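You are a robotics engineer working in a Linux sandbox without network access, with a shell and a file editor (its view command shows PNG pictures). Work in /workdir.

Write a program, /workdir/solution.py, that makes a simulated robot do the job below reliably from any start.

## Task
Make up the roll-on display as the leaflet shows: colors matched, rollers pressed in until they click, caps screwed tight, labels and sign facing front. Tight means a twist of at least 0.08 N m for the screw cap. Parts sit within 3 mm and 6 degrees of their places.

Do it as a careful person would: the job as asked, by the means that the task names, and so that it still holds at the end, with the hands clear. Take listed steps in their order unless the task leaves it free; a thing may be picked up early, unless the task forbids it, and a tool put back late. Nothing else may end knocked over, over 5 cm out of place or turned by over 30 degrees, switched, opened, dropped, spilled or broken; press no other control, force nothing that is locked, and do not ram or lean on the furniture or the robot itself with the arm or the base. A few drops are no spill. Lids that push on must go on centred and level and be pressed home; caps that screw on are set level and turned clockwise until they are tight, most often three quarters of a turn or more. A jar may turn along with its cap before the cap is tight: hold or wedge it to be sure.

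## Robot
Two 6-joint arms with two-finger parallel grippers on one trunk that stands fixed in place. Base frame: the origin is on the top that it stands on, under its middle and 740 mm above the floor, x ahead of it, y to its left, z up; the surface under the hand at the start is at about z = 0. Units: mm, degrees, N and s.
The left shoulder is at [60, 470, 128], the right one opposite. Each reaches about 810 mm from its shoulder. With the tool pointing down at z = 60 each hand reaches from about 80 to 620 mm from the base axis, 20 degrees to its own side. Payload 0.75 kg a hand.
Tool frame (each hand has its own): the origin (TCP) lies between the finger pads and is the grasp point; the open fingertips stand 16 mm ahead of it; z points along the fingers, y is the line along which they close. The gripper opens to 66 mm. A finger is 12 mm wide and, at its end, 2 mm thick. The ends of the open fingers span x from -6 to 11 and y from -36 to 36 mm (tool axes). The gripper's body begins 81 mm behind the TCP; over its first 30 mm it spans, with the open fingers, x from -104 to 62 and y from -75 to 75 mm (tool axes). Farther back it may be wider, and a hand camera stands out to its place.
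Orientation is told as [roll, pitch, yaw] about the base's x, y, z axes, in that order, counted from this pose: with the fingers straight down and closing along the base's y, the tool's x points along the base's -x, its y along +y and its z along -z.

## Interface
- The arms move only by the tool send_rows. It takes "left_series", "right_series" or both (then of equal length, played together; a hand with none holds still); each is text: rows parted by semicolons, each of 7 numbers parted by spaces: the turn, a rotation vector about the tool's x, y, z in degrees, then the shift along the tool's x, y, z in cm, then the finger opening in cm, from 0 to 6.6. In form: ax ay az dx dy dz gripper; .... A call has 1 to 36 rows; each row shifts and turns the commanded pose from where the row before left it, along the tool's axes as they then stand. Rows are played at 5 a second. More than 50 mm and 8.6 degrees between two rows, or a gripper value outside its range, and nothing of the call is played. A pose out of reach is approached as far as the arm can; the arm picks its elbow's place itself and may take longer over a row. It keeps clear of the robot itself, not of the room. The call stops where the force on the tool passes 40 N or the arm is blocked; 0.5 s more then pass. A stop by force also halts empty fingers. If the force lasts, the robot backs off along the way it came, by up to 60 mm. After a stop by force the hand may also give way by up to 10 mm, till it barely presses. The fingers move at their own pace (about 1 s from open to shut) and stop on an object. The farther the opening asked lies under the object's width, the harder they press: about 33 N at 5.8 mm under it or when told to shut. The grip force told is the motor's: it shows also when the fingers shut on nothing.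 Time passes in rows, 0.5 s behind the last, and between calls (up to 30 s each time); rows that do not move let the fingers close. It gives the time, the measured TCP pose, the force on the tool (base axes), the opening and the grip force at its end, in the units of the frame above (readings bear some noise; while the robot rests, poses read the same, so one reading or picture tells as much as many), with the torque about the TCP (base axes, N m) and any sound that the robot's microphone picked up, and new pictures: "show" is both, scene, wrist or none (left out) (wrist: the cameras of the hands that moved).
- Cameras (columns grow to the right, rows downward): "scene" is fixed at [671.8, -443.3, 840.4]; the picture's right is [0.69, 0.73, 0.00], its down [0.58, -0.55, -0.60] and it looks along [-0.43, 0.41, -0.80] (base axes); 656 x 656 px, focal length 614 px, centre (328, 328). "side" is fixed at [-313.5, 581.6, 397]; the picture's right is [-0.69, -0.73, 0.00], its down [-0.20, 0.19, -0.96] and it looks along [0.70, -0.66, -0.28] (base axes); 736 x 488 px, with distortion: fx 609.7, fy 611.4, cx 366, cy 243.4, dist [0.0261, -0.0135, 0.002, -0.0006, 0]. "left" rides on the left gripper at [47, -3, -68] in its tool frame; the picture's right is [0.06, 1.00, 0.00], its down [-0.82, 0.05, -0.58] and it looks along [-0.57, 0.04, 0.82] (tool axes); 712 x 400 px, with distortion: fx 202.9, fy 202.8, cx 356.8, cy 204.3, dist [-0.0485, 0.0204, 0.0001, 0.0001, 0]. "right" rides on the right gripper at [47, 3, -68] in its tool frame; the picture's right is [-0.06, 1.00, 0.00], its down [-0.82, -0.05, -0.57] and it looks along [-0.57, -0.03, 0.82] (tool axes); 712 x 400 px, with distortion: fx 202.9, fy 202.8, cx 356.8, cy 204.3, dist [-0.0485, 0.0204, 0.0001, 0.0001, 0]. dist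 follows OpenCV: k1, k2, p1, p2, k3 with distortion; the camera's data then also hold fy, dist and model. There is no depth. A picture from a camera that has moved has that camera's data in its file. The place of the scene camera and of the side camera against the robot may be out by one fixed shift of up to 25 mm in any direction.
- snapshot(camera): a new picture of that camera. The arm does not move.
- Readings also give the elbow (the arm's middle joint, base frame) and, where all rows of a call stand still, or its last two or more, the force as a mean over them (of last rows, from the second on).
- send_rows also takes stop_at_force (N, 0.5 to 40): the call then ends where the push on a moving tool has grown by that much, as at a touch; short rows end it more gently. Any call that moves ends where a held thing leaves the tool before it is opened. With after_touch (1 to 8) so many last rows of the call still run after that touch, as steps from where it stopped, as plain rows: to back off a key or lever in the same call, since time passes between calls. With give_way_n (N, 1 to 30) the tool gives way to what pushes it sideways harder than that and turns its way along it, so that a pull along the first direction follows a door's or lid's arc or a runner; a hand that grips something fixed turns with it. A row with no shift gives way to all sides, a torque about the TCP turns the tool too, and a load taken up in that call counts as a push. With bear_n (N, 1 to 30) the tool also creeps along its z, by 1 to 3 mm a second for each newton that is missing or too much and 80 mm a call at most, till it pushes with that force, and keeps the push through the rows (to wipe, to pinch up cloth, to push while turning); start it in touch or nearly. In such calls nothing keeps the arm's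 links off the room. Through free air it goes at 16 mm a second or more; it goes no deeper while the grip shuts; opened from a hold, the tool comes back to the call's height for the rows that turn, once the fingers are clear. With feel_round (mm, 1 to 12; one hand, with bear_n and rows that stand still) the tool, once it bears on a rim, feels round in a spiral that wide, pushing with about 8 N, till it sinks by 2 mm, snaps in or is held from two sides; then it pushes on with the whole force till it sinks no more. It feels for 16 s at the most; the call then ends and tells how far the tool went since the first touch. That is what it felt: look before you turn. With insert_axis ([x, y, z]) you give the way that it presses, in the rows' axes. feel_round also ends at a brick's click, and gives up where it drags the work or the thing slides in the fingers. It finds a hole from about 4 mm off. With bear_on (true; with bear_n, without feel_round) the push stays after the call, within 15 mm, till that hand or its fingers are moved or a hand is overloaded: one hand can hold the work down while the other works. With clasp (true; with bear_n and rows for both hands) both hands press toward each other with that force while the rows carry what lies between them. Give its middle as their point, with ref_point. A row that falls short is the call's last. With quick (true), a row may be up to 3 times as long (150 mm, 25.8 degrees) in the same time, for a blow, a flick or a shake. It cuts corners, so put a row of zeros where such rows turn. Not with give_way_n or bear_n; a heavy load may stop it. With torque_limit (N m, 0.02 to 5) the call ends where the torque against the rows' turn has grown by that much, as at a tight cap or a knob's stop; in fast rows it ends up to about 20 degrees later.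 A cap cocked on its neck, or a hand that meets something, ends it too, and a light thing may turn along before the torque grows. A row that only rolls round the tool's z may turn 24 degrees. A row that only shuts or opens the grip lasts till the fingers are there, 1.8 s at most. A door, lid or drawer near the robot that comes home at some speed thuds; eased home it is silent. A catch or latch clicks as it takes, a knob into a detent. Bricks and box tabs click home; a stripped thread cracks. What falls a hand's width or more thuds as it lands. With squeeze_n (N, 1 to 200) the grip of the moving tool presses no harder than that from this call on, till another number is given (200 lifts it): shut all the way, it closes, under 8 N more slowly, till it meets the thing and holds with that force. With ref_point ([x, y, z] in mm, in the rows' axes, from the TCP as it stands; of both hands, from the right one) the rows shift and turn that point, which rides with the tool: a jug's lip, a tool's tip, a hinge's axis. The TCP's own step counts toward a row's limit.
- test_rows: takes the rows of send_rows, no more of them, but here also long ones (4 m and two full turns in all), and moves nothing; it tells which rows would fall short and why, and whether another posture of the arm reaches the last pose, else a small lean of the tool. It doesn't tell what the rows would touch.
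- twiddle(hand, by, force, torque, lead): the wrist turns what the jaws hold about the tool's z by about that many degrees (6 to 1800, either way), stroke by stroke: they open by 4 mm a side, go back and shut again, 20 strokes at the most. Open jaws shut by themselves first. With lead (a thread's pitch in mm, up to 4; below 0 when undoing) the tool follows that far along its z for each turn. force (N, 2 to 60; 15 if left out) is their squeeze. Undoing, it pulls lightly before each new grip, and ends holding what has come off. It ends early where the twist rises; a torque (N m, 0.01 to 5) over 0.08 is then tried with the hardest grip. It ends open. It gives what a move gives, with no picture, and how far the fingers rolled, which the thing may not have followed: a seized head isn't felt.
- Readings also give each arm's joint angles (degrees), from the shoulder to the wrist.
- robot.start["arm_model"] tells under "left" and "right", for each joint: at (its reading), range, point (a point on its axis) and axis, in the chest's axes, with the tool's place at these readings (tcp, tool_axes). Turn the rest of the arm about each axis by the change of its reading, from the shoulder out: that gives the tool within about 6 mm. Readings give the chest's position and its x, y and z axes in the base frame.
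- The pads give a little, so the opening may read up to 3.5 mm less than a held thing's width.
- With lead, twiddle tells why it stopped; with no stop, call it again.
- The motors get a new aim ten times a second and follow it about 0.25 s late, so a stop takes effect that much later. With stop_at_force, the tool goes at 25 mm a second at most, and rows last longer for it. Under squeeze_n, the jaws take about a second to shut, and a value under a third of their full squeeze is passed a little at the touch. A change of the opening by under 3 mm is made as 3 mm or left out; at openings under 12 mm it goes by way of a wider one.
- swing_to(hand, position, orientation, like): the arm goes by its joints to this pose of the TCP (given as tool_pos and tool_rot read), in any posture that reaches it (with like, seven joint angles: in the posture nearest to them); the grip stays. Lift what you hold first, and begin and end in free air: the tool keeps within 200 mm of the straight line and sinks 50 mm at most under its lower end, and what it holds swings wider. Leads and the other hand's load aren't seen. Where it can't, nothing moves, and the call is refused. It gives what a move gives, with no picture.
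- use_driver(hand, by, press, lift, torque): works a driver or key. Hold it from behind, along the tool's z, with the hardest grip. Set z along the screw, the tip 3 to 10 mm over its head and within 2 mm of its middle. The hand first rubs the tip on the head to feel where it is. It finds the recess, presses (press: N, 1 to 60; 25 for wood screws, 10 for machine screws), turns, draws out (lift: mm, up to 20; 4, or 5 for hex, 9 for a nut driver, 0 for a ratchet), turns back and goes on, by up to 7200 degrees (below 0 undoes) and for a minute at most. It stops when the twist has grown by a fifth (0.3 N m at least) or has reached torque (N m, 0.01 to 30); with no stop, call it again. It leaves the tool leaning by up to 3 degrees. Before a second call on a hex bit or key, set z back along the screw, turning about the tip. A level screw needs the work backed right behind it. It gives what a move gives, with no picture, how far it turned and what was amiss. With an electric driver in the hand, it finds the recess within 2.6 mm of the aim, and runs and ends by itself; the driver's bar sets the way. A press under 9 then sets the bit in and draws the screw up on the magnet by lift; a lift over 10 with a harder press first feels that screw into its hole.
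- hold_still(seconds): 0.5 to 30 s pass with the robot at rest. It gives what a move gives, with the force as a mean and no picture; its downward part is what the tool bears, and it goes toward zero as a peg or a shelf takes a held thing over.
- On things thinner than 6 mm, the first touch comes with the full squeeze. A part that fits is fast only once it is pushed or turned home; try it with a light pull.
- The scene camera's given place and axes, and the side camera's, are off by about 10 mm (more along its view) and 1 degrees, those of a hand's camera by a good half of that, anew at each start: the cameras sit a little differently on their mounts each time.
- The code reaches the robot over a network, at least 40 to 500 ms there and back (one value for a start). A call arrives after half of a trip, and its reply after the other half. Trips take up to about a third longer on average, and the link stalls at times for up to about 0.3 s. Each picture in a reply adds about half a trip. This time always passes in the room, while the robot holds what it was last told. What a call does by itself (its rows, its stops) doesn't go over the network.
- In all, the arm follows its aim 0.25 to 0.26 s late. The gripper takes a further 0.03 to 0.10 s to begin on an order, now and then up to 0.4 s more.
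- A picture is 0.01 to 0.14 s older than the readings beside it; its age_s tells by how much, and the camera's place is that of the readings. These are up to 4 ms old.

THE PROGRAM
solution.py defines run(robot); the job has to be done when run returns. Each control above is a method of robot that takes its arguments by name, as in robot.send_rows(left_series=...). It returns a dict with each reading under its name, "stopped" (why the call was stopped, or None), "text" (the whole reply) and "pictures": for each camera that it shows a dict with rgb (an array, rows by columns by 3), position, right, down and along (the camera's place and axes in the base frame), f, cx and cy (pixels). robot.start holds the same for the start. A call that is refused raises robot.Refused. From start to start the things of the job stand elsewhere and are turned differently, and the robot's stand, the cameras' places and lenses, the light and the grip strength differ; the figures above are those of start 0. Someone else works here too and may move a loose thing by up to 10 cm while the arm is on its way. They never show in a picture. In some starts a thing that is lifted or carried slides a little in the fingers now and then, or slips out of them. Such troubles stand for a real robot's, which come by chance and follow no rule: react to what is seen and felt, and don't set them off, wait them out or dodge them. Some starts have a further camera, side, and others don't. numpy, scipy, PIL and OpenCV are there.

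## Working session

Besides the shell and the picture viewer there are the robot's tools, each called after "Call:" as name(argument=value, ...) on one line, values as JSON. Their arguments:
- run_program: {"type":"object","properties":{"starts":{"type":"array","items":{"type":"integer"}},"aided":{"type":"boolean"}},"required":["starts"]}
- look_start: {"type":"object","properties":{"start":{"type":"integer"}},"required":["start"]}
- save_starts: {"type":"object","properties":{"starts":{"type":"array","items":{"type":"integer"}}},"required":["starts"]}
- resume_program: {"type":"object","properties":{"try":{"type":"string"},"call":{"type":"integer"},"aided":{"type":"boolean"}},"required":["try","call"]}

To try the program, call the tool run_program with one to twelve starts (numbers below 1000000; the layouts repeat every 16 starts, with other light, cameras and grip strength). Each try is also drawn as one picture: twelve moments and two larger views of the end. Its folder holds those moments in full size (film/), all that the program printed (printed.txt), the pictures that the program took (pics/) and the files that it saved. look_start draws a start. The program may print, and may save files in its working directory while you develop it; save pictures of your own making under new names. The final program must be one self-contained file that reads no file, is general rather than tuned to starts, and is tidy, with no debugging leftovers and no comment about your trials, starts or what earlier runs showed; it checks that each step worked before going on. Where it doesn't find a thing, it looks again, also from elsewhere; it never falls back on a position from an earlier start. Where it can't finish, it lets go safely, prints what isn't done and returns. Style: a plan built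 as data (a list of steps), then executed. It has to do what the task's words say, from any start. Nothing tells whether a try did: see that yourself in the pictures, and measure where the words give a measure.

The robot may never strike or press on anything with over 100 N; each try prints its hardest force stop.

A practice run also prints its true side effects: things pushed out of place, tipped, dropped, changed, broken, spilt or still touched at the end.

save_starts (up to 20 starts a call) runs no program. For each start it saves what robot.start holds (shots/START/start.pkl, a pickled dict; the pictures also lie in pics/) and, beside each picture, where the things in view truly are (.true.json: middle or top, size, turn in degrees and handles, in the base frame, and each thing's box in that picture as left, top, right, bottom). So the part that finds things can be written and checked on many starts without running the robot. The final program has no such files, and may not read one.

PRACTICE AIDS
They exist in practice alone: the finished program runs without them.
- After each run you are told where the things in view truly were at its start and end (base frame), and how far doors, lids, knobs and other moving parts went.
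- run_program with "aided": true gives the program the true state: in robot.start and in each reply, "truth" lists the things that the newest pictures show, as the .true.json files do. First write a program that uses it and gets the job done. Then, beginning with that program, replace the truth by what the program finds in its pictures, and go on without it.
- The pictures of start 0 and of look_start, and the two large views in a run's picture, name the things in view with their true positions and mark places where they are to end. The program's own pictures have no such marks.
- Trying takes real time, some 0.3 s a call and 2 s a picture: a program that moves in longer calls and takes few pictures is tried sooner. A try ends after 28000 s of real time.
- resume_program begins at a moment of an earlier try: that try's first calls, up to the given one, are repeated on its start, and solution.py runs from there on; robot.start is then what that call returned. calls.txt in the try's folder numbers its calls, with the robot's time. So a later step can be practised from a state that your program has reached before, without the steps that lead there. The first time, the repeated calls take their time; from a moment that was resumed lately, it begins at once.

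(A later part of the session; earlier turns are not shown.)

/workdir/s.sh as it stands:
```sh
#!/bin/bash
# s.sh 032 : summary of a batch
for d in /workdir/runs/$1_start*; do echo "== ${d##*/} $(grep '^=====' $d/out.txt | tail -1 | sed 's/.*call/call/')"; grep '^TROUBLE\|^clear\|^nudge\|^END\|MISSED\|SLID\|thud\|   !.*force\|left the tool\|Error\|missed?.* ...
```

```bash
cd /workdir; ./s.sh 033 150
```

```text
== 033_start1 call 1159 wall 1396
1  MISSED the hole rose bottle
1  MISSED the hole mint bottle
1  SLID
1 END []
== 033_start10 call 1182 wall 1576
1 clear? juniper plug inf
1 nudge juniper plug left -1.1 [-0.5 -0.9 0. ] [ 0.4 -0.3 -0.9] [ 303.4 -121.4 25. ]
1 missed? juniper plug True
1 TROUBLE move the juniper plug out of the way | the juniper plug has left its place
4  SLID
2  MISSED the hole mint plug
3  MISSED the hole sign
1 TROUBLE stand the sign in its slot | the sign is not seen at the slot
1 END []
== 033_start11 call 1274 wall 1562
3  SLID
1 END []
== 033_start12 call 1168 wall 1557
1 clear? rose plug inf
1 nudge rose plug left 2.4 [-0.9 0.5 0. ] [ 0. -0.3 -1. ] [400.4 159.5 23.8]
1  MISSED the hole lavender plug
2  SLID
1 missed? lemon cap True
1 TROUBLE screw on the lemon cap | the lemon cap has left its place
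1 END []
== 033_start13 call 1256 wall 1505
1  ! 643 send_rows {'stopped in row 26 (right hand)': 'the force on the tool passed its limit at 40 N (the readings are from after the stop); the comman
1 TROUBLE screw on the lavender cap | the right arm was stopped: stopped in row 26 (right hand): the force on the tool passed its limit at 40 N (the rea
1  MISSED the hole rose cap
1  SLID
7  MISSED the hole sign
1 TROUBLE stand the sign in its slot | the sign does not go into its place
1 END []
== 033_start14 call 1441 wall 1610
1 clear? orange plug inf
1 clear? mint plug inf
6  SLID
2  MISSED the hole lemon bottle
7  MISSED the hole rose plug
1 TROUBLE press in the rose roller | the rose plug does not go into its place
1 missed? rose plug True
1 TROUBLE press in the lemon roller | something nearby has been moved
2  MISSED the hole mint plug
1 missed? orange cap True
1 TROUBLE screw on the orange cap | the orange cap has left its place
1 TROUBLE stand the sign in its slot | the sign does not stand upright in its slot
1 END []
== 033_start15 call 1349 wall 1658
2 clear? lemon plug inf
1 TROUBLE move the lemon plug out of the way | the grip on the lemon plug is not right
1 nudge lemon plug right 12.3 [-1. -0.3 0. ] [ 0. 0. -1.] [ 228.8 -151.4 30.4]
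1 nudge lemon plug right -0.4 [-1. 0. 0.] [ 0. 0. -1.] [ 210.1 -156. 32.1]
1 TROUBLE press in the orange roller | the orange plug has left its place
1 TROUBLE press in the lemon roller | no clear way for the left arm
3 TROUBLE in recovery no clear way for the left arm
1 nudge juniper plug right -2.1 [0. 1. 0.] [ 0.3 -0.5 -0.8] [ 453.9 -160. 23.4]
1 missed? lemon plug True
1 TROUBLE press in the lemon roller | the left arm falls short
1  SLID
1 END []
== 033_start4 call 1402 wall 1753
1 clear? rose plug 5.6
2 TROUBLE stand the rose bottle in its pocket | the rose bottle has left its place
2 TROUBLE stand the orange bottle in its pocket | the orange bottle has left its place
1 TROUBLE stand the rose bottle in its pocket | no clear way for the left arm
1  MISSED the hole rose bottle
4  SLID
1  MISSED the hole lavender cap
1  MISSED the hole sign
1 END []
== 033_start5 call 1142 wall 1378
1  MISSED the hole lemon plug
2  SLID
1 TROUBLE press in the mint roller | no clear way for the right arm
1  MISSED the hole sign
1 END []
== 033_start6 call 1192 wall 1375
1 clear? lavender plug inf
5  SLID
3  MISSED the hole lemon bottle
1  ! 345 send_rows {'stopped in row 8 (left hand)': 'the held thing left the tool; the commanded pose is now the measured one'} stopped in row 8 (left h
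1 TROUBLE stand the juniper bottle in its pocket | the left arm was stopped: stopped in row 8 (left hand): the held thing left the tool; the commanded p
1 TROUBLE press in the juniper roller | no clear way for the right arm
1 missed? juniper plug True
1  ! 1207 send_rows {'stopped in row 1 (right hand)': 'the held thing left the tool; the commanded pose is now the measured one'} stopped in row 1 (righ
1 TROUBLE stand the sign in its slot | the sign slipped out of the fingers
12  MISSED the hole sign
6 TROUBLE stand the sign in its slot | the sign is not seen at the slot
1 TROUBLE stand the sign in its slot | the sign is not to be found
1 END ['stand the sign in its slot']
== 033_start7 call 1354 wall 1451
1 clear? orange plug inf
4  MISSED the hole lavender bottle
5  SLID
1  MISSED the hole juniper cap
1 END []
== 033_start9 call 1256 wall 1430
1 clear? rose plug inf
5  SLID
1 clear? orange plug inf
1 nudge orange plug left 0.6 [1. 0.3 0. ] [ 0.1 -0.2 -1. ] [471.4 12.6 30.4]
1  MISSED the hole orange cap
1  MISSED the hole sign
1 END []
```

```bash
cd /workdir && f() { sed 's/np.float64//g; s/array//g; s/np\.//g; s/int64//g; s/  */ /g' | cut -c1-${1:-130}; }; awk '/^sign/{p=1} p' runs/033_start6/out.txt | grep -v "rack \|refit" | f 150 | head -60; echo; awk '/^plan sign/{p=1} p' runs/033_start11/out.txt | grep -v "rack \|refit\| pic" | f 150 | tail -22
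```

```text
sign [-0.2 -0.5 0.1 -1. 0.6 -0.5]
plan sign right direct 0.64 grip 1 tilts [10, 10] [396.3 -30.4 8. ]
 pic 208 call 1199
 hover [-0.1 -0.1 -0.1] [ 0.3 -0. -0.1]
 pic 209 call 1201
 hover [ 0.2 -0. -0. ] [-0.1 0.4 -0.1]
 at [ 0. -0.1 -0.1] [-0.2 0.9 -0.1] 136.57181020297855
 shut 4.9 29.1
 ! 1207 send_rows {'stopped in row 1 (right hand)': 'the held thing left the tool; the commanded pose is now the measured one'} stopped in row 1 (righ
 pic 210 call 1207
TROUBLE stand the sign in its slot | the sign slipped out of the fingers
 pic 211 call 1211
 pic 212 call 1213
sign None
 pic 213 call 1215
 pic 214 call 1218
sign None
 pic 215 call 1222
 pic 216 call 1225
 pic 217 call 1228
 pic 218 call 1231
 pic 219 call 1234
 pic 220 call 1237
 pic 221 call 1240
 pic 222 call 1243
 pic 223 call 1246
 pic 224 call 1249
 pic 225 call 1252
 pic 226 call 1255
 pic 227 call 1258
 pic 228 call 1262
 pic 229 call 1265
 pic 230 call 1268
 pic 231 call 1271
 pic 232 call 1274
 pic 233 call 1277
 pic 234 call 1280
 pic 235 call 1283
 pic 236 call 1286
 pic 237 call 1289
 pic 238 call 1292
 pic 239 call 1294
 pic 240 call 1296
sign [-0. 0.1 0.3 -1.9 -2.1 1.4]
plan sign right direct 0.65 grip 1 tilts [10, 10] [396.3 -30.4 8. ]
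 pic 241 call 1307
 hover [ 0.1 -0.1 -0.5] [ 0.1 0.2 -0.7]
 pic 242 call 1309
 hover [ 0.2 -0.1 -0.1] [0.5 0.7 0.1]
 at [0. 0. 0.] [ 0.7 0.2 -1.1] 135.7675481188577
 shut 4.9 29.0
 pic 243 call 1317
 in hand [0. 0. 0.] [0. 0. 0.] 4.9
 pic 244 call 1319
 in hand [0. 0. 0.] [-0. 0. -0.] 4.9
 pic 245 call 1329
 pic 246 call 1331
watch sign [167, 167, 162, 134, 110, 151, 149, 168, 98, 166, 141, 130, 153, 101, 72] [ 0.4 -0.2 0.3 2.3 0.2 0.3] 0.7
 sink 22.0 [-0. 2.1 23.9] [ 2.2 2.2 -0.7]
 sink 18.8 [ 0.1 2.3 21.6] [6.4 5.5 1.5]

 hover [-0.1 0. 0.1] [-0.6 0.5 -0.1]
 hover [-0. -0.1 -0.3] [ 0.2 -1.1 -0.1]
 at [-0.3 0.1 -0.3] [-0.3 0.1 0.5] 136.92551584850412
 shut 5.1 27.7
 in hand [-0. 0. -0.] [0. 0. 0.] 5.1
 in hand [-0. -0. 0.] [ 0. -0. 0.] 5.1
watch sign [186, 186, 189, 127, 139, 184, 175, 180, 110, 108, 144, 134, 134, 111, 92] [-0.1 -0.4 -0.2 -1.1 0.6 2. ] 0.65
 sink 22.0 [ 0.3 -0. 19.8] [4.5 3.2 1.6]
 sink 18.8 [-0.6 -0. 18.2] [6. 5.2 1.1]
 sink 15.7 [-0.7 -0.2 12.8] [3.1 3.1 1.3]
 sink 12.5 [-0.8 -0.3 10.5] [3.6 2.9 1. ]
 touch 13.0 [-0.9 -0.5 14.7] [-2.3 -1.6 -2. ]
 touch 10.5 [-0. 0.4 10. ] [4.2 3.3 0.6]
 touch 8.0 [-0.5 0.2 7.1] [3.6 3.9 1.4]
 touch 5.5 [0.1 0.4 5.4] [3.9 3.3 2.2]
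 touch 3.0 [0.2 0.7 2. ] [4.1 3.6 1.7]
 touch 0.5 [0.3 0.6 1.2] [3.4 2.3 4.4]
 touch -2.0 [0.8 1.2 1. ] [4.1 2.5 8.6]
watch sign [123, 122, 89, 106, 88] [ 0.6 -0.8 4. 2.3 0.6 -3. ] 0.9
sign off [1. 0.5 3. ]
===== stand the sign in its slot call 1274 wall 1562
END []
```

```bash
cd /workdir; wc -l src/*.py; cat src/80_job.py
```

```text
   165 src/10_base.py
   330 src/20_view.py
   345 src/30_parts.py
   126 src/35_fixtures.py
   162 src/40_arm.py
    99 src/50_room.py
   366 src/60_scene.py
   558 src/70_handling.py
   348 src/80_job.py
  2499 total


# ---------------------------------------------------------------------------- the job

SLOT_FLOOR = 8.0
SIGN_WAYS = np.array([(-1, .3, .75), (0, 1, .8)])  # from the front, and along the slot
PRESS_FORCES = (24, 30)
TWIST_SQUEEZE, TIGHT = 24, .2  # N, and the N m to which a cap is twisted
TWIST_GRIP = tool_pose((0, 0, SHAPES['cap'].height + FINGERTIP - 17))


class Job(Handling):
    """The steps of the job. Each one checks its result, and may be tried again after a Trouble."""

    def pocket(self, color, rack=None):
        return (self.rack if rack is None else rack) @ shift(0, POCKET_Y[color], POCKET_FLOOR)

    @staticmethod
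    def hide_load(view, arm):
        for box in arm.held.blocks(arm.tool @ arm.grasp):
            view.hide(corners([box], .5))

    def rack_in(self, view, point):
        """The rack's pose as a view shows it near a point."""
        seen, count = fit_pose([view], lambda view, T, reach: measure_rack(view, inv(T) @ view.camera, reach + 1),
                               self.rack, pose(place=point), IN_RACK * [1, 1, .6, .8, .8, .7], (4, 2, 1))
        note('  rack', count, apply(seen @ inv(self.rack), point) - point) #D
        return seen if count > 18 else self.rack

    def neck_offset(self, views, color):
        """How far off its known place some views show the neck of a bottle."""
        def measure(view, T, reach):
            points, *pixels = measure_outline(view, 'head', color, T @ shift(z=SEATS['plug']), reach)
            return joined(measure_outline(view, 'bottle', color, T, reach),
                          measure_silhouette(view, PLUGGED_NECK if plugged else NECK, T, reach),
                          *[(points + Z * SEATS['plug'], *pixels)] * plugged)

        T, plugged = self.parts['bottle', color].pose, self.parts['plug', color].seated
        seen, count = fit_pose(views, measure, T, T @ shift(z=76), IN_RACK * [1, 1, 1, .4, .4, .7], (4, 2, 1.2, 1))
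        note('  neck', count, apply(seen, Z * 76) - apply(T, Z * 76)) #D
        return (apply(seen, Z * 76) - apply(T, Z * 76)) * (count > 15)

    def sink(self, arm, target, rim, inside, lead_in):
        """Lower the held part past a rim till it is inside (heights over the target); gives its aim.

        Where it rests on the rim, it is lifted and tried a little aside, first along the line of sight.
        """
        ahead = unit((target[:3, 3] - (target @ inv(arm.grasp) @ arm.mount)[:3, 3]) * [1, 1, 0])
        for along, across in ((0, 0), (1, 0), (-1, 0), (0, 1), (0, -1), (2, 0), (-2, 0)):
            aim = pose(place=lead_in * (along * ahead + across * np.cross(Z, ahead))) @ target
            self.steer(arm, shift(z=rim + 4) @ aim)
            for height in np.linspace(rim, inside - 3.5, int((rim - inside) / 4) + 3):
                arm.move(shift(z=height) @ aim @ inv(arm.grasp), 6)
                reached = (arm.tool @ arm.grasp)[2, 3] - target[2, 3]
                note('  sink', round(height, 1), (arm.tool @ arm.grasp)[:3, 3] - target[:3, 3], arm.force) #D
                if reached - height > 5:
                    break
            if reached < inside:
                return aim
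            note('  MISSED the hole', arm.held.name) #D
            rim = min(rim, max(reached + 2, 9))
            arm.move(shift(z=max(rim, reached) + 7) @ aim @ inv(arm.grasp), 6)
            self.check_grasp(arm, self.look(arm))
            if arm.held is self.sign:
                self.watch_held_sign(arm)
        raise Trouble(f'the {arm.held.name} does not go into its place')

    def clear_away(self, kind, color):
        """Move a part to a free spot if it lies on the rack, or would be hard to take beside the full rack."""
        part = self.parts[kind, color]
        if part.pose is None:
            self.locate(part)
        things = self.fixtures() + [block(self.pocket(other), (-15, -15, 0), (15, 15, 94), 3) for other in range(6)]
        cost = min((self.hold_costs(arm, part, part.pose, things).min(1) + GRIPS[kind].costs).min() for arm in self.arms)
        note('clear?', part.name, round(cost, 1)) if cost > 5 else 0 #D
        if self.ground(part.middle) in (POCKET_FLOOR, RACK_TOP) or cost > 7:
            self.move_aside(part)

    # ------------------------------------------------------------------------ bottles

    def stand_bottle(self, color):
        bottle, rim = self.parts['bottle', color], RACK_TOP - POCKET_FLOOR
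        for other in self.lying_about():
            if other is not bottle and not other.seated and norm((other.middle - self.pocket(color)[:3, 3])[:2]) < 36:
                self.move_aside(other)
        arm = self.fetch(bottle, self.pocket(color)).arm
        self.carry(arm, self.pocket(color), rim + 32)
        self.steer(arm, shift(z=rim + 14) @ self.pocket(color), 3, 4)
        view = self.look(arm)
        self.check_grasp(arm, view)
        self.hide_load(view, arm)
        target = self.pocket(color, self.rack_in(view, self.pocket(color)[:3, 3] + Z * rim))
        self.sink(arm, target, rim, rim - 4, 2.0)
        arm.move(shift(z=5) @ target @ inv(arm.grasp), 8)
        self.touch_down(arm, target, 0, 7)
        self.let_go(arm, self.pocket(color))
        self.check_bottle(color)

    def check_bottle(self, color):
        """See from the front that a bottle stands in its pocket and shows its logo."""
        bottle, front = self.parts['bottle', color], self.rack[:3, :3] @ unit(np.array([-1, 0, .9]))
        view = self.look_at(bottle.middle + Z * 10, lambda d: 6 * angle_between(d, front), [bottle])
        seen = self.refit(view, bottle, bottle.pose, IN_RACK * [2, 2, 6, 1, 1, 2], bottle.pose)
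        off = None if seen is None else log6(inv(self.pocket(color, self.rack_in(view, bottle.middle))) @ seen)
        note('check bottle', None if off is None else (off[:3] / DEG, off[3:], logo_shares([(view, seen)], color))) #D
        if off is None or norm(off[3:]) > 6 or norm(off[:3]) > 6 * DEG:
            bottle.missed = True
            raise Trouble(f'the {bottle.name} does not stand in its pocket')
        if not logo_shares([(view, seen)], color)[0] > .3:
            bottle.views = [view]
            raise Trouble(f'the {bottle.name} does not face front')
        bottle.seated = True

    # ------------------------------------------------------------------------ plugs and caps

    def put_on(self, part, liking, rim, inside, lead_in):
        """Set a plug or a cap loosely on its bottle, whose neck is seen from two places on the way."""
        def first_clear(places):
            for place in places:
                q = arm.ik(pose(place=place) @ tool, arm.ik(tool))
                if not np.isnan(q).any() and arm_clearance(arm, q, arm.opening, self.obstacles(arm)) > 6:
                    break
            return pose(place=place) @ target

        leg = self.fetch(part, self.seat(part), liking)
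        arm, target, tool = leg.arm, leg.target, leg.target @ leg.grip
        eye = ((tool @ arm.mount)[:3, 3] - target[:3, 3]) * [1, 1, 0]
        aside = max(62 - norm(eye), 0)
        side = np.cross(Z, unit(eye)) * 45 * (norm(eye) > 75)
        views = [self.carry(arm, first_clear([side + Z * HOVER, Z * HOVER - side, Z * HOVER]), 0)]
        self.hide_load(views[0], arm)
        self.steer(arm, shift(z=HOVER) @ target, 6, 6)
        self.steer(arm, first_clear([unit(eye) * aside + Z * (rim + 7 + aside / 2), Z * (rim + 7)]), 2.5, 2.5)
        views.append(self.look(arm))
        self.check_grasp(arm, views[1])
        self.hide_load(views[1], arm)
        target = pose(place=self.neck_offset(views, part.color)) @ target
        aim = self.sink(arm, target, rim, inside, lead_in)
        height = self.touch_down(arm, aim, inside - 4, 3)
        note('put on', part.name, round(height, 1)) #D
        self.let_go(arm, self.seat(part) @ shift(z=4 if part.kind == 'cap' else 2))

    def seat_gap(self, part):
        """How far above its seat a plug or a cap is seen from the front; NaN if it isn't seen there."""
        stack = [self.parts[kind, part.color] for kind in SHAPES]
        bottle, front = stack[0], self.rack[:3, :3] @ np.array([-1, 0, .5])
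        view = self.look_at(apply(bottle.pose, Z * 65), lambda d: 6 * angle_between(d, front), stack)
        base = self.refit(view, bottle, bottle.pose, IN_RACK * [5, 5, 6, 1, 1, 2])
        if base is not None:
            seat = base @ shift(z=SEATS[part.kind])
            seen = self.refit(view, part, seat @ shift(z=1.5), np.array([DEG, DEG, .1 * DEG, .2, .2, 3]), seat)
            note('gap', part.name, None if seen is None else log6(inv(seat) @ seen) / ([DEG] * 3 + [1] * 3), 'bottle', log6(inv(self.pocket(part.color)) @ base) / ([DEG] * 3 + [1] * 3), 'elev', round(90 - angle_between(view.eye - seat[:3, 3], Z) / DEG)) #D
            if seen is not None:
                return apply(inv(seat), seen[:3, 3])[2]
        part.missed = True
        return np.nan

    def fit_plug(self, color):
        """Set a roller plug in its bottle's neck, take it again from above, and press till it clicks."""
        plug, grips = self.parts['plug', color], GRIPS['plug']
        if plug.missed or not self.on_bottle(plug):
            self.put_on(plug, np.where(grips.tilts < 0, 1.5, 0), 9, 4.4, 1.8)
        things, steep = self.obstacles(without=[plug]), np.where(grips.depths == 4, np.abs(grips.tilts), 90)[:, None]
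        costs = [self.hold_costs(arm, plug, plug.pose, things) + np.where(steep > 30, np.inf, steep / 5) for arm in self.arms]
        leg = min((self.best_leg(arm, plug, plug.pose, cost, plug.pose, cost) for arm, cost in zip(self.arms, costs)),
                  key=lambda leg: leg.cost)
        if not np.isfinite(leg.cost):
            raise Trouble(f'the {plug.name} cannot be pressed from above')
        arm, width = leg.arm, grips.widths[leg.number]
        plug.failed_at.append(leg.source @ leg.grip)
        self.close_in(arm, plug, leg.source, leg.grip, width)
        arm.fingers(0)
        top, clicked = arm.tool[2, 3], False
        for force in PRESS_FORCES * int(abs(arm.opening - width + 1) < 3.5):
            arm.send(np.zeros((14, 6)), bear_n=force, insert_axis=(-arm.tool[2, :3]).tolist())
            note('press', grips.tilts[leg.number], force, round(arm.tool[2, 3] - top, 1), arm.force, arm.heard) #D
            arm.aim, clicked = None, 'snap' in arm.heard or 'click' in arm.heard
            if clicked:
                break
        arm.follow([arm.q])
        self.withdraw(arm, plug, width)
        gap = self.seat_gap(plug)
        if not gap < (2.5 if clicked else .7):
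            raise Trouble(f'the {plug.name} did not click home')
        plug.pose, plug.seated = self.seat(plug), True

    def twisting_arm(self, cap):
        """The arm that can roll its hand right round a cap with the least lean."""
        def cost(arm):
            T = arm.leaned(cap.pose @ TWIST_GRIP, 6)
            q = joint_angles(arm.shoulder, T) - arm.offsets + np.outer(np.arange(24) * 15 * DEG, np.arange(6) == 5)
            if np.isnan(q).any() or arm_clearance(arm, q, 38, self.obstacles(without=[cap])).min() < 0:
                return np.inf
            return angle_between(T[:3, 2], -Z) + norm(cap.middle - arm.shoulder) / 1e5

        arm = min(self.arms, key=cost)
        if not np.isfinite(cost(arm)):
            raise Trouble(f'the {cap.name} cannot be turned from above')
        return arm

    def twist(self, arm):
        """Turn what the fingers hold clockwise as far as the wrist goes; tells if it came tight."""
        def roll(degrees, count, **options):
            arm.send(np.tile(np.r_[0, 0, degrees * DEG, 0, 0, 0], (count, 1)), **options)
            arm.aim = None
            return arm.torque @ -arm.tool[:3, 2]

        while arm.q[5] < 135 * DEG:
            torque = roll(8, min(int((150 - arm.q[5] / DEG) / 8), 36), bear_n=4, torque_limit=.15)
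            note('twist', round(arm.q[5] / DEG), round(torque, 2), round(arm.tool[2, 3], 1), arm.opening, arm.force) #D
            if abs(arm.opening - 26) > 3.5:
                raise Trouble('the cap is not between the fingers')
            if arm.reply['stopped']:
                torques = [0.0]
                while len(torques) < 9 and max(torques) < TIGHT:
                    torques.append(roll(2.2, 1))
                note('  tighten', np.round(np.array(torques) * 100)) #D
                if max(torques) >= TIGHT or sorted(torques)[-3] > .7 * TIGHT:
                    return True
        return False

    def screw_cap(self, color):
        """Set a cap on its bottle, take it again from above, and screw it tight."""
        cap = self.parts['cap', color]
        if cap.missed or not self.on_bottle(cap):
            self.put_on(cap, np.abs(GRIPS['cap'].tilts) / 60, 30, 8, 1.8)
        arm, tight = self.twisting_arm(cap), False
        q = joint_angles(arm.shoulder, arm.leaned(cap.pose @ TWIST_GRIP, 6)) - arm.offsets
        grip = TWIST_GRIP @ spin(Z, -155 * DEG - q[5])
        start = arm.leaned(self.close_in(arm, cap, cap.pose, grip, 27, 32) @ grip, 6)
        for _ in range(4):
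            arm.fingers(0, TWIST_SQUEEZE)
            tight = self.twist(arm)
            if tight:
                break
            arm.fingers(39)
            arm.follow([np.r_[arm.q[:5], -155 * DEG]])
            arm.settle(start, 1.2, 2.5, PADS[:3, 3], 3)
        self.withdraw(arm, cap, 27)
        gap = self.seat_gap(cap)
        if not (tight and gap < 3):
            raise Trouble(f'the {cap.name} did not come tight')
        cap.pose, cap.seated = self.seat(cap), True

    # ------------------------------------------------------------------------ the sign

    def watch_sign(self, observer, guesses):
        """The sign's pose against the rack, as an arm sees it near one of some guesses."""
        def count(T):
            return sum(len(measure_sign(view, T, 1)[0]) for view in views)

        views = []
        for way in SIGN_WAYS * [1, observer.side, 1]:
            view = self.look_at(apply(guesses[0], Z * 50), lambda d: 8 * angle_between(d, self.rack[:3, :3] @ way),
                                [self.sign], [observer], (170, 200, 240))
            view.camera = self.rack @ inv(self.rack_in(view, apply(self.rack, (SLOT_X, 0, RACK_TOP)))) @ view.camera
            view.eye = view.camera[:3, 3]
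            views.append(view)
        options = [fit_sign(views, T, SIGN_AT_REST * [5, .5, .4, .3, .6, 3], T @ shift(z=70)) for T in guesses]
        seen = max(options, key=lambda T: count(T) * (1 + .1 * (T is options[0])))
        note('watch sign', [count(T) for T in options], log6(inv(guesses[0]) @ seen) / ([DEG] * 3 + [1] * 3), round(logo_contrast(views, seen), 2)); tr(self, 'sign', seen) #D
        if count(seen) < 50 or logo_contrast(views, seen) < .25:
            raise Trouble('the sign is not seen at the slot')
        return seen

    def watch_held_sign(self, arm):
        """Measure with the other hand's camera how the sign hangs in the fingers."""
        T = arm.tool @ arm.grasp
        pads = pose(T[:3, :3], (arm.tool @ PADS)[:3, 3])
        guesses = [pads @ spin(X, turn * DEG) @ shift(z=-slide) @ inv(pads) @ T
                   for slide in (0, 6, 12) for turn in (0, -5, 5, -10, 10)]
        arm.grasp = inv(arm.tool) @ self.watch_sign(self.arms[arm is self.arms[0]], guesses)

    def stand_sign(self):
        """Stand the sign in the rack's slot, and see that it stays upright."""
        goal, rim = self.rack @ shift(SLOT_X, 0, SLOT_FLOOR), RACK_TOP - SLOT_FLOOR
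        arm = self.fetch(self.sign, goal).arm
        self.carry(arm, goal, HOVER + 6)
        self.steer(arm, shift(z=rim + 14) @ goal, 1.5, 2)
        self.watch_held_sign(arm)
        self.sink(arm, goal, rim, rim - 6, 1.2)
        self.touch_down(arm, goal, rim - 9, 12)
        self.let_go(arm, goal)
        self.park(arm)
        self.sign.pose = self.watch_sign(self.arms[arm is self.arms[0]],
                                         [goal @ spin(Y, lean * DEG) for lean in (0, -3.5, 3.5, -7, 7)])
        off = np.abs(apply(inv(goal) @ self.sign.pose, Z * 100) - Z * 100)
        note('sign off', off) #D
        if (off > (3.2, 6, 4)).any():
            raise Trouble('the sign does not stand upright in its slot')
        self.sign.seated = True

    def finish(self):
        """Leave both hands empty, open and clear of the display."""
        self.recover()
        for arm in self.arms:
            with contextlib.suppress(Trouble):
                self.park(arm)
                arm.fingers(OPEN)


# ---------------------------------------------------------------------------- the plan

Step = collections.namedtuple('Step', 'stage text action arguments needs')
TRIES = 8


def make_plan():
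    """The leaflet's steps in their order; each names the steps that it builds on."""
    survey = Step('survey', 'find the rack and the parts', Job.set_up, (), ())
    clearing = [Step('clearing', f'move the {name} {kind} out of the way', Job.clear_away, (kind, color), (survey,))
                for kind in SHAPES for color, name in enumerate(COLORS)]
    bottles = [Step('bottles', f'stand the {name} bottle in its pocket', Job.stand_bottle, (color,), (survey,))
               for color, name in enumerate(COLORS)]
    plugs = [Step('plugs', f'press in the {name} roller', Job.fit_plug, (color,), (bottles[color],))
             for color, name in enumerate(COLORS)]
    caps = [Step('caps', f'screw on the {name} cap', Job.screw_cap, (color,), (plugs[color],))
            for color, name in enumerate(COLORS)]
    sign = Step('sign', 'stand the sign in its slot', Job.stand_sign, (), (survey,))
    return [survey, *clearing, *bottles, *plugs, *caps, sign]


def attempt(job, step):
    """Carry out a step; whatever goes wrong, the hands are freed again. Tells whether it worked."""
    try:
        if job.calibrated:
            job.find_missed()
        step.action(job, *step.arguments)
        save_state(job, step.text) if step.stage != 'clearing' else 0 #D
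        return True
    except Exception as trouble:
        print(f'Could not {step.text} at this try: {trouble}')
        note('TROUBLE', step.text, '|', trouble if isinstance(trouble, Trouble) else traceback.format_exc()) #D
        job.recover()
        return False


def run(robot):
    job, plan, done = Job(robot), make_plan(), set()
    job = Job(Count(robot)) #D
    for _, steps in itertools.groupby(plan, key=lambda step: step.stage):
        for step in list(steps) * TRIES:
            if step not in done and done.issuperset(step.needs) and attempt(job, step):
                done.add(step)
    job.finish()
    undone = [step.text for step in plan if step not in done and step.stage != 'clearing']
    print('Not done: ' + '; '.join(undone) if undone else 'The display is made up.')
    note('END', undone); dump(job) #D
```

```bash
cd /workdir; cat src/35_fixtures.py; cat dv.py sh.py s.sh; cat exp/head.py
```

```text
# ---------------------------------------------------------------------------- sign, holder and leaflet

SIGN_BOX = np.array([(-3, -55, 0), (3, 55, 140.0)])
HOLDER_BOX = np.array([(-24, -60, 0), (24, 60, 24.0)])
SIGN_LOGO, LOGO_RADIUS, SIGN_FOOT = np.array([-3, 0, 123.0]), 12.5, 6.0
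SIGN_AT_REST = np.array([.5 * DEG, 2 * DEG, 4 * DEG, 6, 6, 1.5])
LEAFLET_LEAN, LEAFLET_HALF, LEAFLET_LENGTH = 25 * DEG, 210.0, 300.0


def class_share(views, points, wanted, farthest=520):
    """For each point, the share of the views that show it in a class."""
    classes = np.array([np.where(norm(points - view.eye) < farthest, view.classes_of(points), HIDDEN)
                        for view in views])
    return (classes == wanted).sum(0) / ((classes != HIDDEN).sum(0) + .5)


def box_outline(box, eye, spacing=4.0):
    """Points of a box's outline as seen from the eye, with its direction and outward."""
    edges, axes = [], np.eye(3)
    for a, (i, j) in itertools.product(range(3), itertools.product((0, 1), repeat=2)):
        b, c = (a + 1) % 3, (a + 2) % 3
        shown = [(eye[k] - box[side, k]) * (2 * side - 1) > 0 for k, side in ((b, i), (c, j))]
        if shown[0] != shown[1]:
            start, end = (axes[a] * box[k, a] + axes[b] * box[i, b] + axes[c] * box[j, c] for k in (0, 1))
            outward = unit(np.cross(axes[a], start - eye))
            edges.append((start, end, int(norm(end - start) / spacing) + 1,
                          outward * np.sign(outward @ (start - box.mean(0)))))
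    return edge_points(edges)


def measure_steps(view, T, edges, reach, dark=True):
    """Edges found within reach mm: of a dark thing on lighter ground, or of a light plate."""
    points, along, outward = edges
    if not len(points):
        return points, np.zeros((0, 2)), np.zeros((0, 2))
    pixels, normals, width = view.normals(points, along, outward, inv(T) @ view.camera)
    found, strength = view.find_edges(pixels, normals, np.clip(reach * np.median(width), 2, 25), int(dark))
    inner, outer = found - 2.5 * normals, found + 2.5 * normals
    good = (view.colors_at(inner).max(1) < .55 * view.colors_at(outer).max(1) if dark
            else view.classes_at(inner) == OTHER)
    good &= (view.classes_at(outer) != HIDDEN) & (view.classes_of(apply(T, points)) != HIDDEN) & (strength > 9)
    return points[good], found[good], normals[good]


def measure_silhouette(view, shape, T, reach):
    return measure_steps(view, T, shape.outline(apply(inv(T), view.eye)), reach)


def joined(*measures):
    return [np.vstack(column) for column in zip(*measures)]


def measure_holder(view, T, reach):
    eye = apply(inv(T), view.eye)
    near_half = HOLDER_BOX.copy()
    near_half[int(eye[0] < 0), 0] = 4 * np.sign(eye[0])
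    return measure_steps(view, T, box_outline(near_half, eye), reach)


def measure_sign(view, T, reach):
    eye = apply(inv(T), view.eye)
    seen = [measure_steps(view, T, box_outline(SIGN_BOX, eye), min(reach, 4), False)]
    if unit(eye - SIGN_LOGO)[0] < -.3:
        ring = Turned.ring(40)[:, [2, 0, 1]]
        seen.append(measure_steps(view, T, (SIGN_LOGO + LOGO_RADIUS * ring, np.cross(X, ring), ring), reach))
    return joined(*seen)


def logo_contrast(views, T):
    """Near 1 where the views show the sign's dark logo on its light front."""
    ring = Turned.ring(20)[:, [2, 0, 1]]
    facing = [view for view in views if unit(apply(inv(T), view.eye) - SIGN_LOGO)[0] < -.3]
    scores = [0.0]
    for view in facing:
        inner, outer = (view.classes_of(apply(T, SIGN_LOGO + r * ring)) for r in (10, 15))
        scores.append((inner == DARK).mean() + (outer == OTHER).mean() - 1)
    return max(scores)


def fit_sign(views, T, spread, frame):
    return fit_pose(views, measure_sign, T, frame, spread, (8, 4, 2, 1.2))[0]


def search_sign(views, T):
    """The sign's pose near T if the views show its front there, else None."""
    starts = [T @ shift(x, y) for x in (0, -10, 10) for y in (0, -8, 8)]
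    options = [fit_sign(views, start, SIGN_AT_REST, start) for start in sorted(starts, key=lambda s: -logo_contrast(views, s))[:3]]
    seen = max(options, key=lambda option: sum(len(measure_sign(view, option, 1)[0]) for view in views))
    return seen if logo_contrast(views, seen) > .6 else None


def find_holder(views, free):
    """Pose of the sign's holder, its front toward the views; None if it isn't seen.

    free(points) tells where it may stand.
    """
    cell, xs, ys = 4.0, np.arange(0, 680, 4.0), np.arange(-620, 620, 4.0)
    grid = level_grid(xs, ys, HOLDER_BOX[1, 2])
    dark = np.float32(class_share(views, grid, DARK))
    offsets, options = level_grid(*[np.arange(-22, 23) * cell] * 2, 0), []
    for yaw in np.arange(-90, 90, 6) * DEG:
        across, along = np.abs(offsets @ rot(Z * yaw)).transpose(2, 0, 1)[:2]
        inner = (across < 10) & (along < 58)
        outer = (across < 50) & (along < 84) & ((across > 36) | (along > 68))
        match = cv2.filter2D(dark, -1, np.float32(inner / inner.sum() - outer / outer.sum())) * free(grid)
        options.append((match.max(), standing(*grid.reshape(-1, 3)[match.argmax(), :2], yaw)))
    match, T = max(options, key=lambda option: option[0])
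    near = sorted((view for view in views if view.classes_of(T[None, :3, 3] + 24 * Z)[0] == DARK),
                  key=lambda view: norm(view.eye - T[:3, 3]))[:5]
    if match < .4 or not near:
        return None
    behind = np.mean([apply(inv(T), view.eye)[0] for view in near]) > 0
    T = T @ spin(Z, np.pi * behind) @ shift(x=14)
    return fit_pose(near, measure_holder, T, T, ON_TABLE * [1, 1, 1, 1, 1, 4], (10, 5, 2, 1.5))[0]


def find_leaflet(views, rack):
    """Frame in the middle of the leaflet's lower edge; None if it isn't seen."""
    xs, ys = np.arange(RACK_BACK + 6, 330, 2.0), np.arange(-460, 460, 4.0)
    pale = np.float32(class_share(views, apply(rack, level_grid(xs, ys, 0)), PALE))
    behind = cv2.blur(pale, (int(2 * LEAFLET_HALF / 4), 9), anchor=(-1, 0), borderType=cv2.BORDER_CONSTANT)
    step = behind[9:] - behind[:-9]
    i, j = np.unravel_index(step.argmax(), step.shape)
    return rack @ shift(xs[i + 9], ys[j]) if step.max() > .25 else None
import json,glob,pickle,os
from lib import *
from montage import montage
import geo
np.set_printoptions(precision=2,suppress=True,linewidth=200)
class _R: start=geo.load(0)
def mkarms(): return {n:Arm(_R,n) for n in('left','right')}
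def pics(run,cal=None):
    A=mkarms(); out=[]
    for f in sorted(glob.glob(f'/workdir/runs/{run}/pics/*.json'),key=lambda f:int(os.path.basename(f).split('_')[0])):
        n=f.split('_')[-1][:-5]
        if n not in A: continue
        c=json.load(open(f)); c['rgb']=cv2.imread(f[:-5]+'.png')[...,::-1]; a=A[n]
        u,_,v=np.linalg.svd(np.stack([c['right'],c['down'],c['along']],1))
        a.q=joint_angles(a.shoulder,pose(u@v,c['position'])@inv(a.nominal_mount))
        if cal: p=np.array(cal[n],float); a.mount=a.nominal_mount@exp6(np.r_[p[:3]*DEG,p[3:6]]); a.offsets=p[6:]*DEG
        v=View(a,c); v.tag=os.path.basename(f)[:-5]; out.append(v)
    return A,out
class Lazy:
    def __init__(s,A,raw,folder): s.A,s.raw,s.folder=A,raw,folder
    def get(s,i):
        if s.raw: return s.raw[i]
        c=pickle.load(open(f'{s.folder}/v{i}.pkl','rb')); c['rgb']=cv2.imdecode(c['rgb'],1); return c
    def __getitem__(s,i):
        if isinstance(i,slice): return [s[k] for k in range(i.start or 0,i.stop)]
        c=s.get(i); a=s.A[c['arm']]; a.q=c['q']; a.opening=c['opening']; v=View(a,c); v.tag=c['tag']; v.held=c.get('held'); return v
def data(fn):
    if '/' not in fn: fn=f'/workdir/runs/{fn}/data.pkl'
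    d=pickle.load(open(fn,'rb')); A=mkarms()
    for n,(m,o) in d['arms'].items(): A[n].mount,A[n].offsets=m,o
    return A,d['rack'],Lazy(A,d['views'],os.path.dirname(fn)),d['extra']
def ortho(v,z,x0,x1,y0,y1,k,F=np.eye(4),grid=50):
    xs=np.arange(x1,x0,-1/k); ys=np.arange(y1,y0,-1/k)
    P=apply(F,np.stack([*np.meshgrid(xs,ys,indexing='ij'),np.full((len(xs),len(ys)),z)],-1))
    im=np.ascontiguousarray(cv2.remap(v.rgb,v.project(P).astype(np.float32),None,cv2.INTER_CUBIC)[...,::-1])
    if grid:
        for x in np.arange(np.ceil(x0/grid)*grid,x1,grid):
            r=int(round((x1-x)*k)); im[min(r,len(im)-1),::4]=(255,255,0); cv2.putText(im,f'{x:g}',(0,r),0,.35,(0,255,255))
        for y in np.arange(np.ceil(y0/grid)*grid,y1,grid):
            c=int(round((y1-y)*k)); im[::4,min(c,im.shape[1]-1)]=(255,255,0); cv2.putText(im,f'{y:g}',(c,10),0,.35,(0,255,255))
    return im
def save(ims,cols,scale=1,fn='m1'): cv2.imwrite(f'/workdir/v/{fn}.png',montage(ims,cols,scale))
CAL0=dict(left=[-.36,0,.14,.36,-.98,-.07,-.19,-.01,.3,1.09,-.73,.92],right=[-.2,-.13,-.1,1.92,-1.16,3.45,-.15,-.1,.2,.9,-1.17,1.75])
DATA=['011_start9']+[f'012_start{s}' for s in (1,3,4,5,12,13,14)]
def truth(s):
    T={}
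    for f in glob.glob(f'/workdir/shots/{s%16}/pics/*.true.json')+glob.glob(f'/workdir/shots/{s%16+16}/pics/*.true.json'):
        for t in json.load(open(f))['things']: T[(t['name'],round(t['centre'][0]/8),round(t['centre'][1]/8))]=t
    out=[]
    for t in T.values():
        if not any(o['name']==t['name'] and norm(np.subtract(o['centre'],t['centre']))<10 for o in out): out.append(t)
    return out
def draw(v,kind,T,im,col=(0,255,0),k=1):
    pts=SHAPES[kind].outline(apply(inv(T),v.eye))[0] if kind in SHAPES else box_outline(SIGN_BOX,apply(inv(T),v.eye))[0]
    for p in v.project(apply(T,pts)): cv2.circle(im,tuple(np.int32((p+.5)*k-.5)),0 if k<2 else 1,col,-1)
def show(run,idx,cols=2,k=1,crop=None,parts=()):
    A,rack,V,extra=data(f'runs/{run}/data.pkl'); ims=[]
    for i in idx:
        v=V[i]; im=np.ascontiguousarray(cv2.resize(np.ascontiguousarray(v.rgb[...,::-1]),None,fx=k,fy=k,interpolation=cv2.INTER_CUBIC)); h=v.held
        if h: draw(v,h[0],v.tool@h[2],im,k=k)
        for p in parts: draw(v,p[0],extra[p],im,(255,255,0),k)
        if crop: im=im[int(crop[2]*k):int(crop[3]*k),int(crop[0]*k):int(crop[1]*k)].copy()
        im=np.array(im,np.uint8,order='C'); cv2.putText(im,f'{i} c{v.tag} o{v.opening}',(3,14),0,.5,(0,255,255)); ims.append(im)
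    save(ims,cols); return A,rack,V,extra
def state(run,n=None):
    fs=sorted(glob.glob(f'/workdir/runs/{run}/state_*.pkl'),key=lambda f:int(f.split('_')[-1][:-4]))
    d=pickle.load(open(fs[n] if n is not None and n<len(fs) else fs[-1] if n is None else f'/workdir/runs/{run}/state_{n}.pkl','rb')); job=Job(_R); job.__dict__.update(d['job'])
    for p,x in zip(job.everything(),d['parts']): p.__dict__.update(x)
    for a,x in zip(job.arms,d['arms']): a.__dict__.update(x); a.held=None
    return job
from dv import *
import sys
show(sys.argv[1],eval(sys.argv[2]),4,1.5,(236,476,60,300))
#!/bin/bash
# s.sh 032 : summary of a batch
for d in /workdir/runs/$1_start*; do echo "== ${d##*/} $(grep '^=====' $d/out.txt | tail -1 | sed 's/.*call/call/')"; grep '^TROUBLE\|^clear\|^nudge\|^END\|MISSED\|SLID\|thud\|   !.*force\|left the tool\|Error\|missed?.*True' $d/out.txt | sed 's/np.float64//g; s/array//g; s/np\.//g; s/  */ /g; s/SLID.*/SLID/' | cut -c1-${2:-130} | awk '{c[$0]++; if(c[$0]==1) o[n++]=$0} END{for(i=0;i<n;i++) print c[o[i]], o[i]}'; done
import sys, pickle, time, copy, traceback, os
np.set_printoptions(precision=1,suppress=True,linewidth=200)
OUT=open('out.txt','w'); LOG=open('log.txt','w'); T0=time.time()
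def P(*a): print(*a,file=OUT,flush=True)
note=P
_print=print
def print(*a,**k):
    if k or not str(a[0]).startswith('Could not'): _print(*a,**k)
class Count:
    def __init__(s,robot,n=0): s.r=robot; s.start=robot.start; s.Refused=robot.Refused; s.n=n
    def __getattr__(s,name):
        def call(**k):
            s.n+=1; r=getattr(s.r,name)(**k)
            extra={x:r[x] for x in r if x not in s.start and x not in ('stopped','text','pictures','truth') and 'mean force' not in x and 'joints allow' not in x and 'stops so far' not in x and r[x]}
            s.last=r
            if 'click' in r['text'] or 'thud' in r['text']: P('   TEXT',[l for l in r['text'].splitlines() if 'click' in l or 'thud' in l])
            if extra or r['stopped']: P('   !',s.n,name,extra,r['stopped'])
            h=k.get('hand') or ('left' if 'left_series' in k else 'right')
            print(s.n,name,h,r['time'],'rows',k.get(h+'_series','').count(';')+1,r[h+'_tool_pos'],r[h+'_tool_rot'],'F',r[h+'_force'],'o',r[h+'_opening'],r[h+'_finger_force'],file=LOG,flush=True)
            return r
        return call
def vdict(v): return dict(arm=v.arm.name,q=v.q,opening=v.opening,rgb=cv2.imencode('.png',v.rgb,[cv2.IMWRITE_PNG_COMPRESSION,1])[1],f=v.focal[0],fy=v.focal[1],cx=v.centre[0]+.5,cy=v.centre[1]+.5,dist=v.distortion,tag=getattr(v,'tag',None),held=getattr(v,'held',None))
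VIEWS=[]; _look=Arm.look
def look2(a):
    v=_look(a); v.tag=a.robot.n; v.held=a.held and (a.held.kind,a.held.color,a.grasp); pickle.dump(vdict(v),open(f'v{len(VIEWS)}.pkl','wb')); VIEWS.append(0); P('   pic',len(VIEWS)-1,'call',a.robot.n); return v
Arm.look=look2
def dump(job):
    pickle.dump(dict(rack=job.rack,arms={a.name:(a.mount,a.offsets) for a in job.arms},views=None,extra={k:p.pose for k,p in job.parts.items()}),open('data.pkl','wb'))
def save_state(job,tag):
    d=dict(n=job.robot.n,job={k:v for k,v in job.__dict__.items() if k not in('robot','arms','parts','sign')},
      arms=[{k:v for k,v in a.__dict__.items() if k not in('robot','reply','held')}|dict(held=a.held and a.held.name) for a in job.arms],
      parts=[{k:v for k,v in p.__dict__.items() if k!='views'} for p in job.everything()])
    pickle.dump(d,open(f'state_{job.robot.n}.pkl','wb')); P('=====',tag,'call',job.robot.n,'wall',round(time.time()-T0))
def load_state(robot,fn):
    d=pickle.load(open(fn,'rb')); job=Job(Count(robot,d['n'])); job.__dict__.update(d['job'])
    for p,x in zip(job.everything(),d['parts']): p.__dict__.update(x)
    for a,x in zip(job.arms,d['arms']):
        a.__dict__.update(x); a.held=next((p for p in job.everything() if p.name==x['held']),None); a.read(robot.start)
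    return job
def near_truth(job,p,kind):
    t=job.robot.last.get('truth') or []
    t=t['things'] if isinstance(t,dict) else t
    t=[x for x in t if kind in x['name']]
    return min(t,key=lambda x:norm(np.subtract(x['centre'],p))) if t else None
def tr(job,kind,T):
    m=middle_of(kind,T) if kind in SHAPES else apply(T,Z*70); t=near_truth(job,m,kind)
    if t: P('   TRUE',kind,'est',m,'true',t['centre'],'tilt',t.get('tilt'),'yaw',t.get('yaw'))
```

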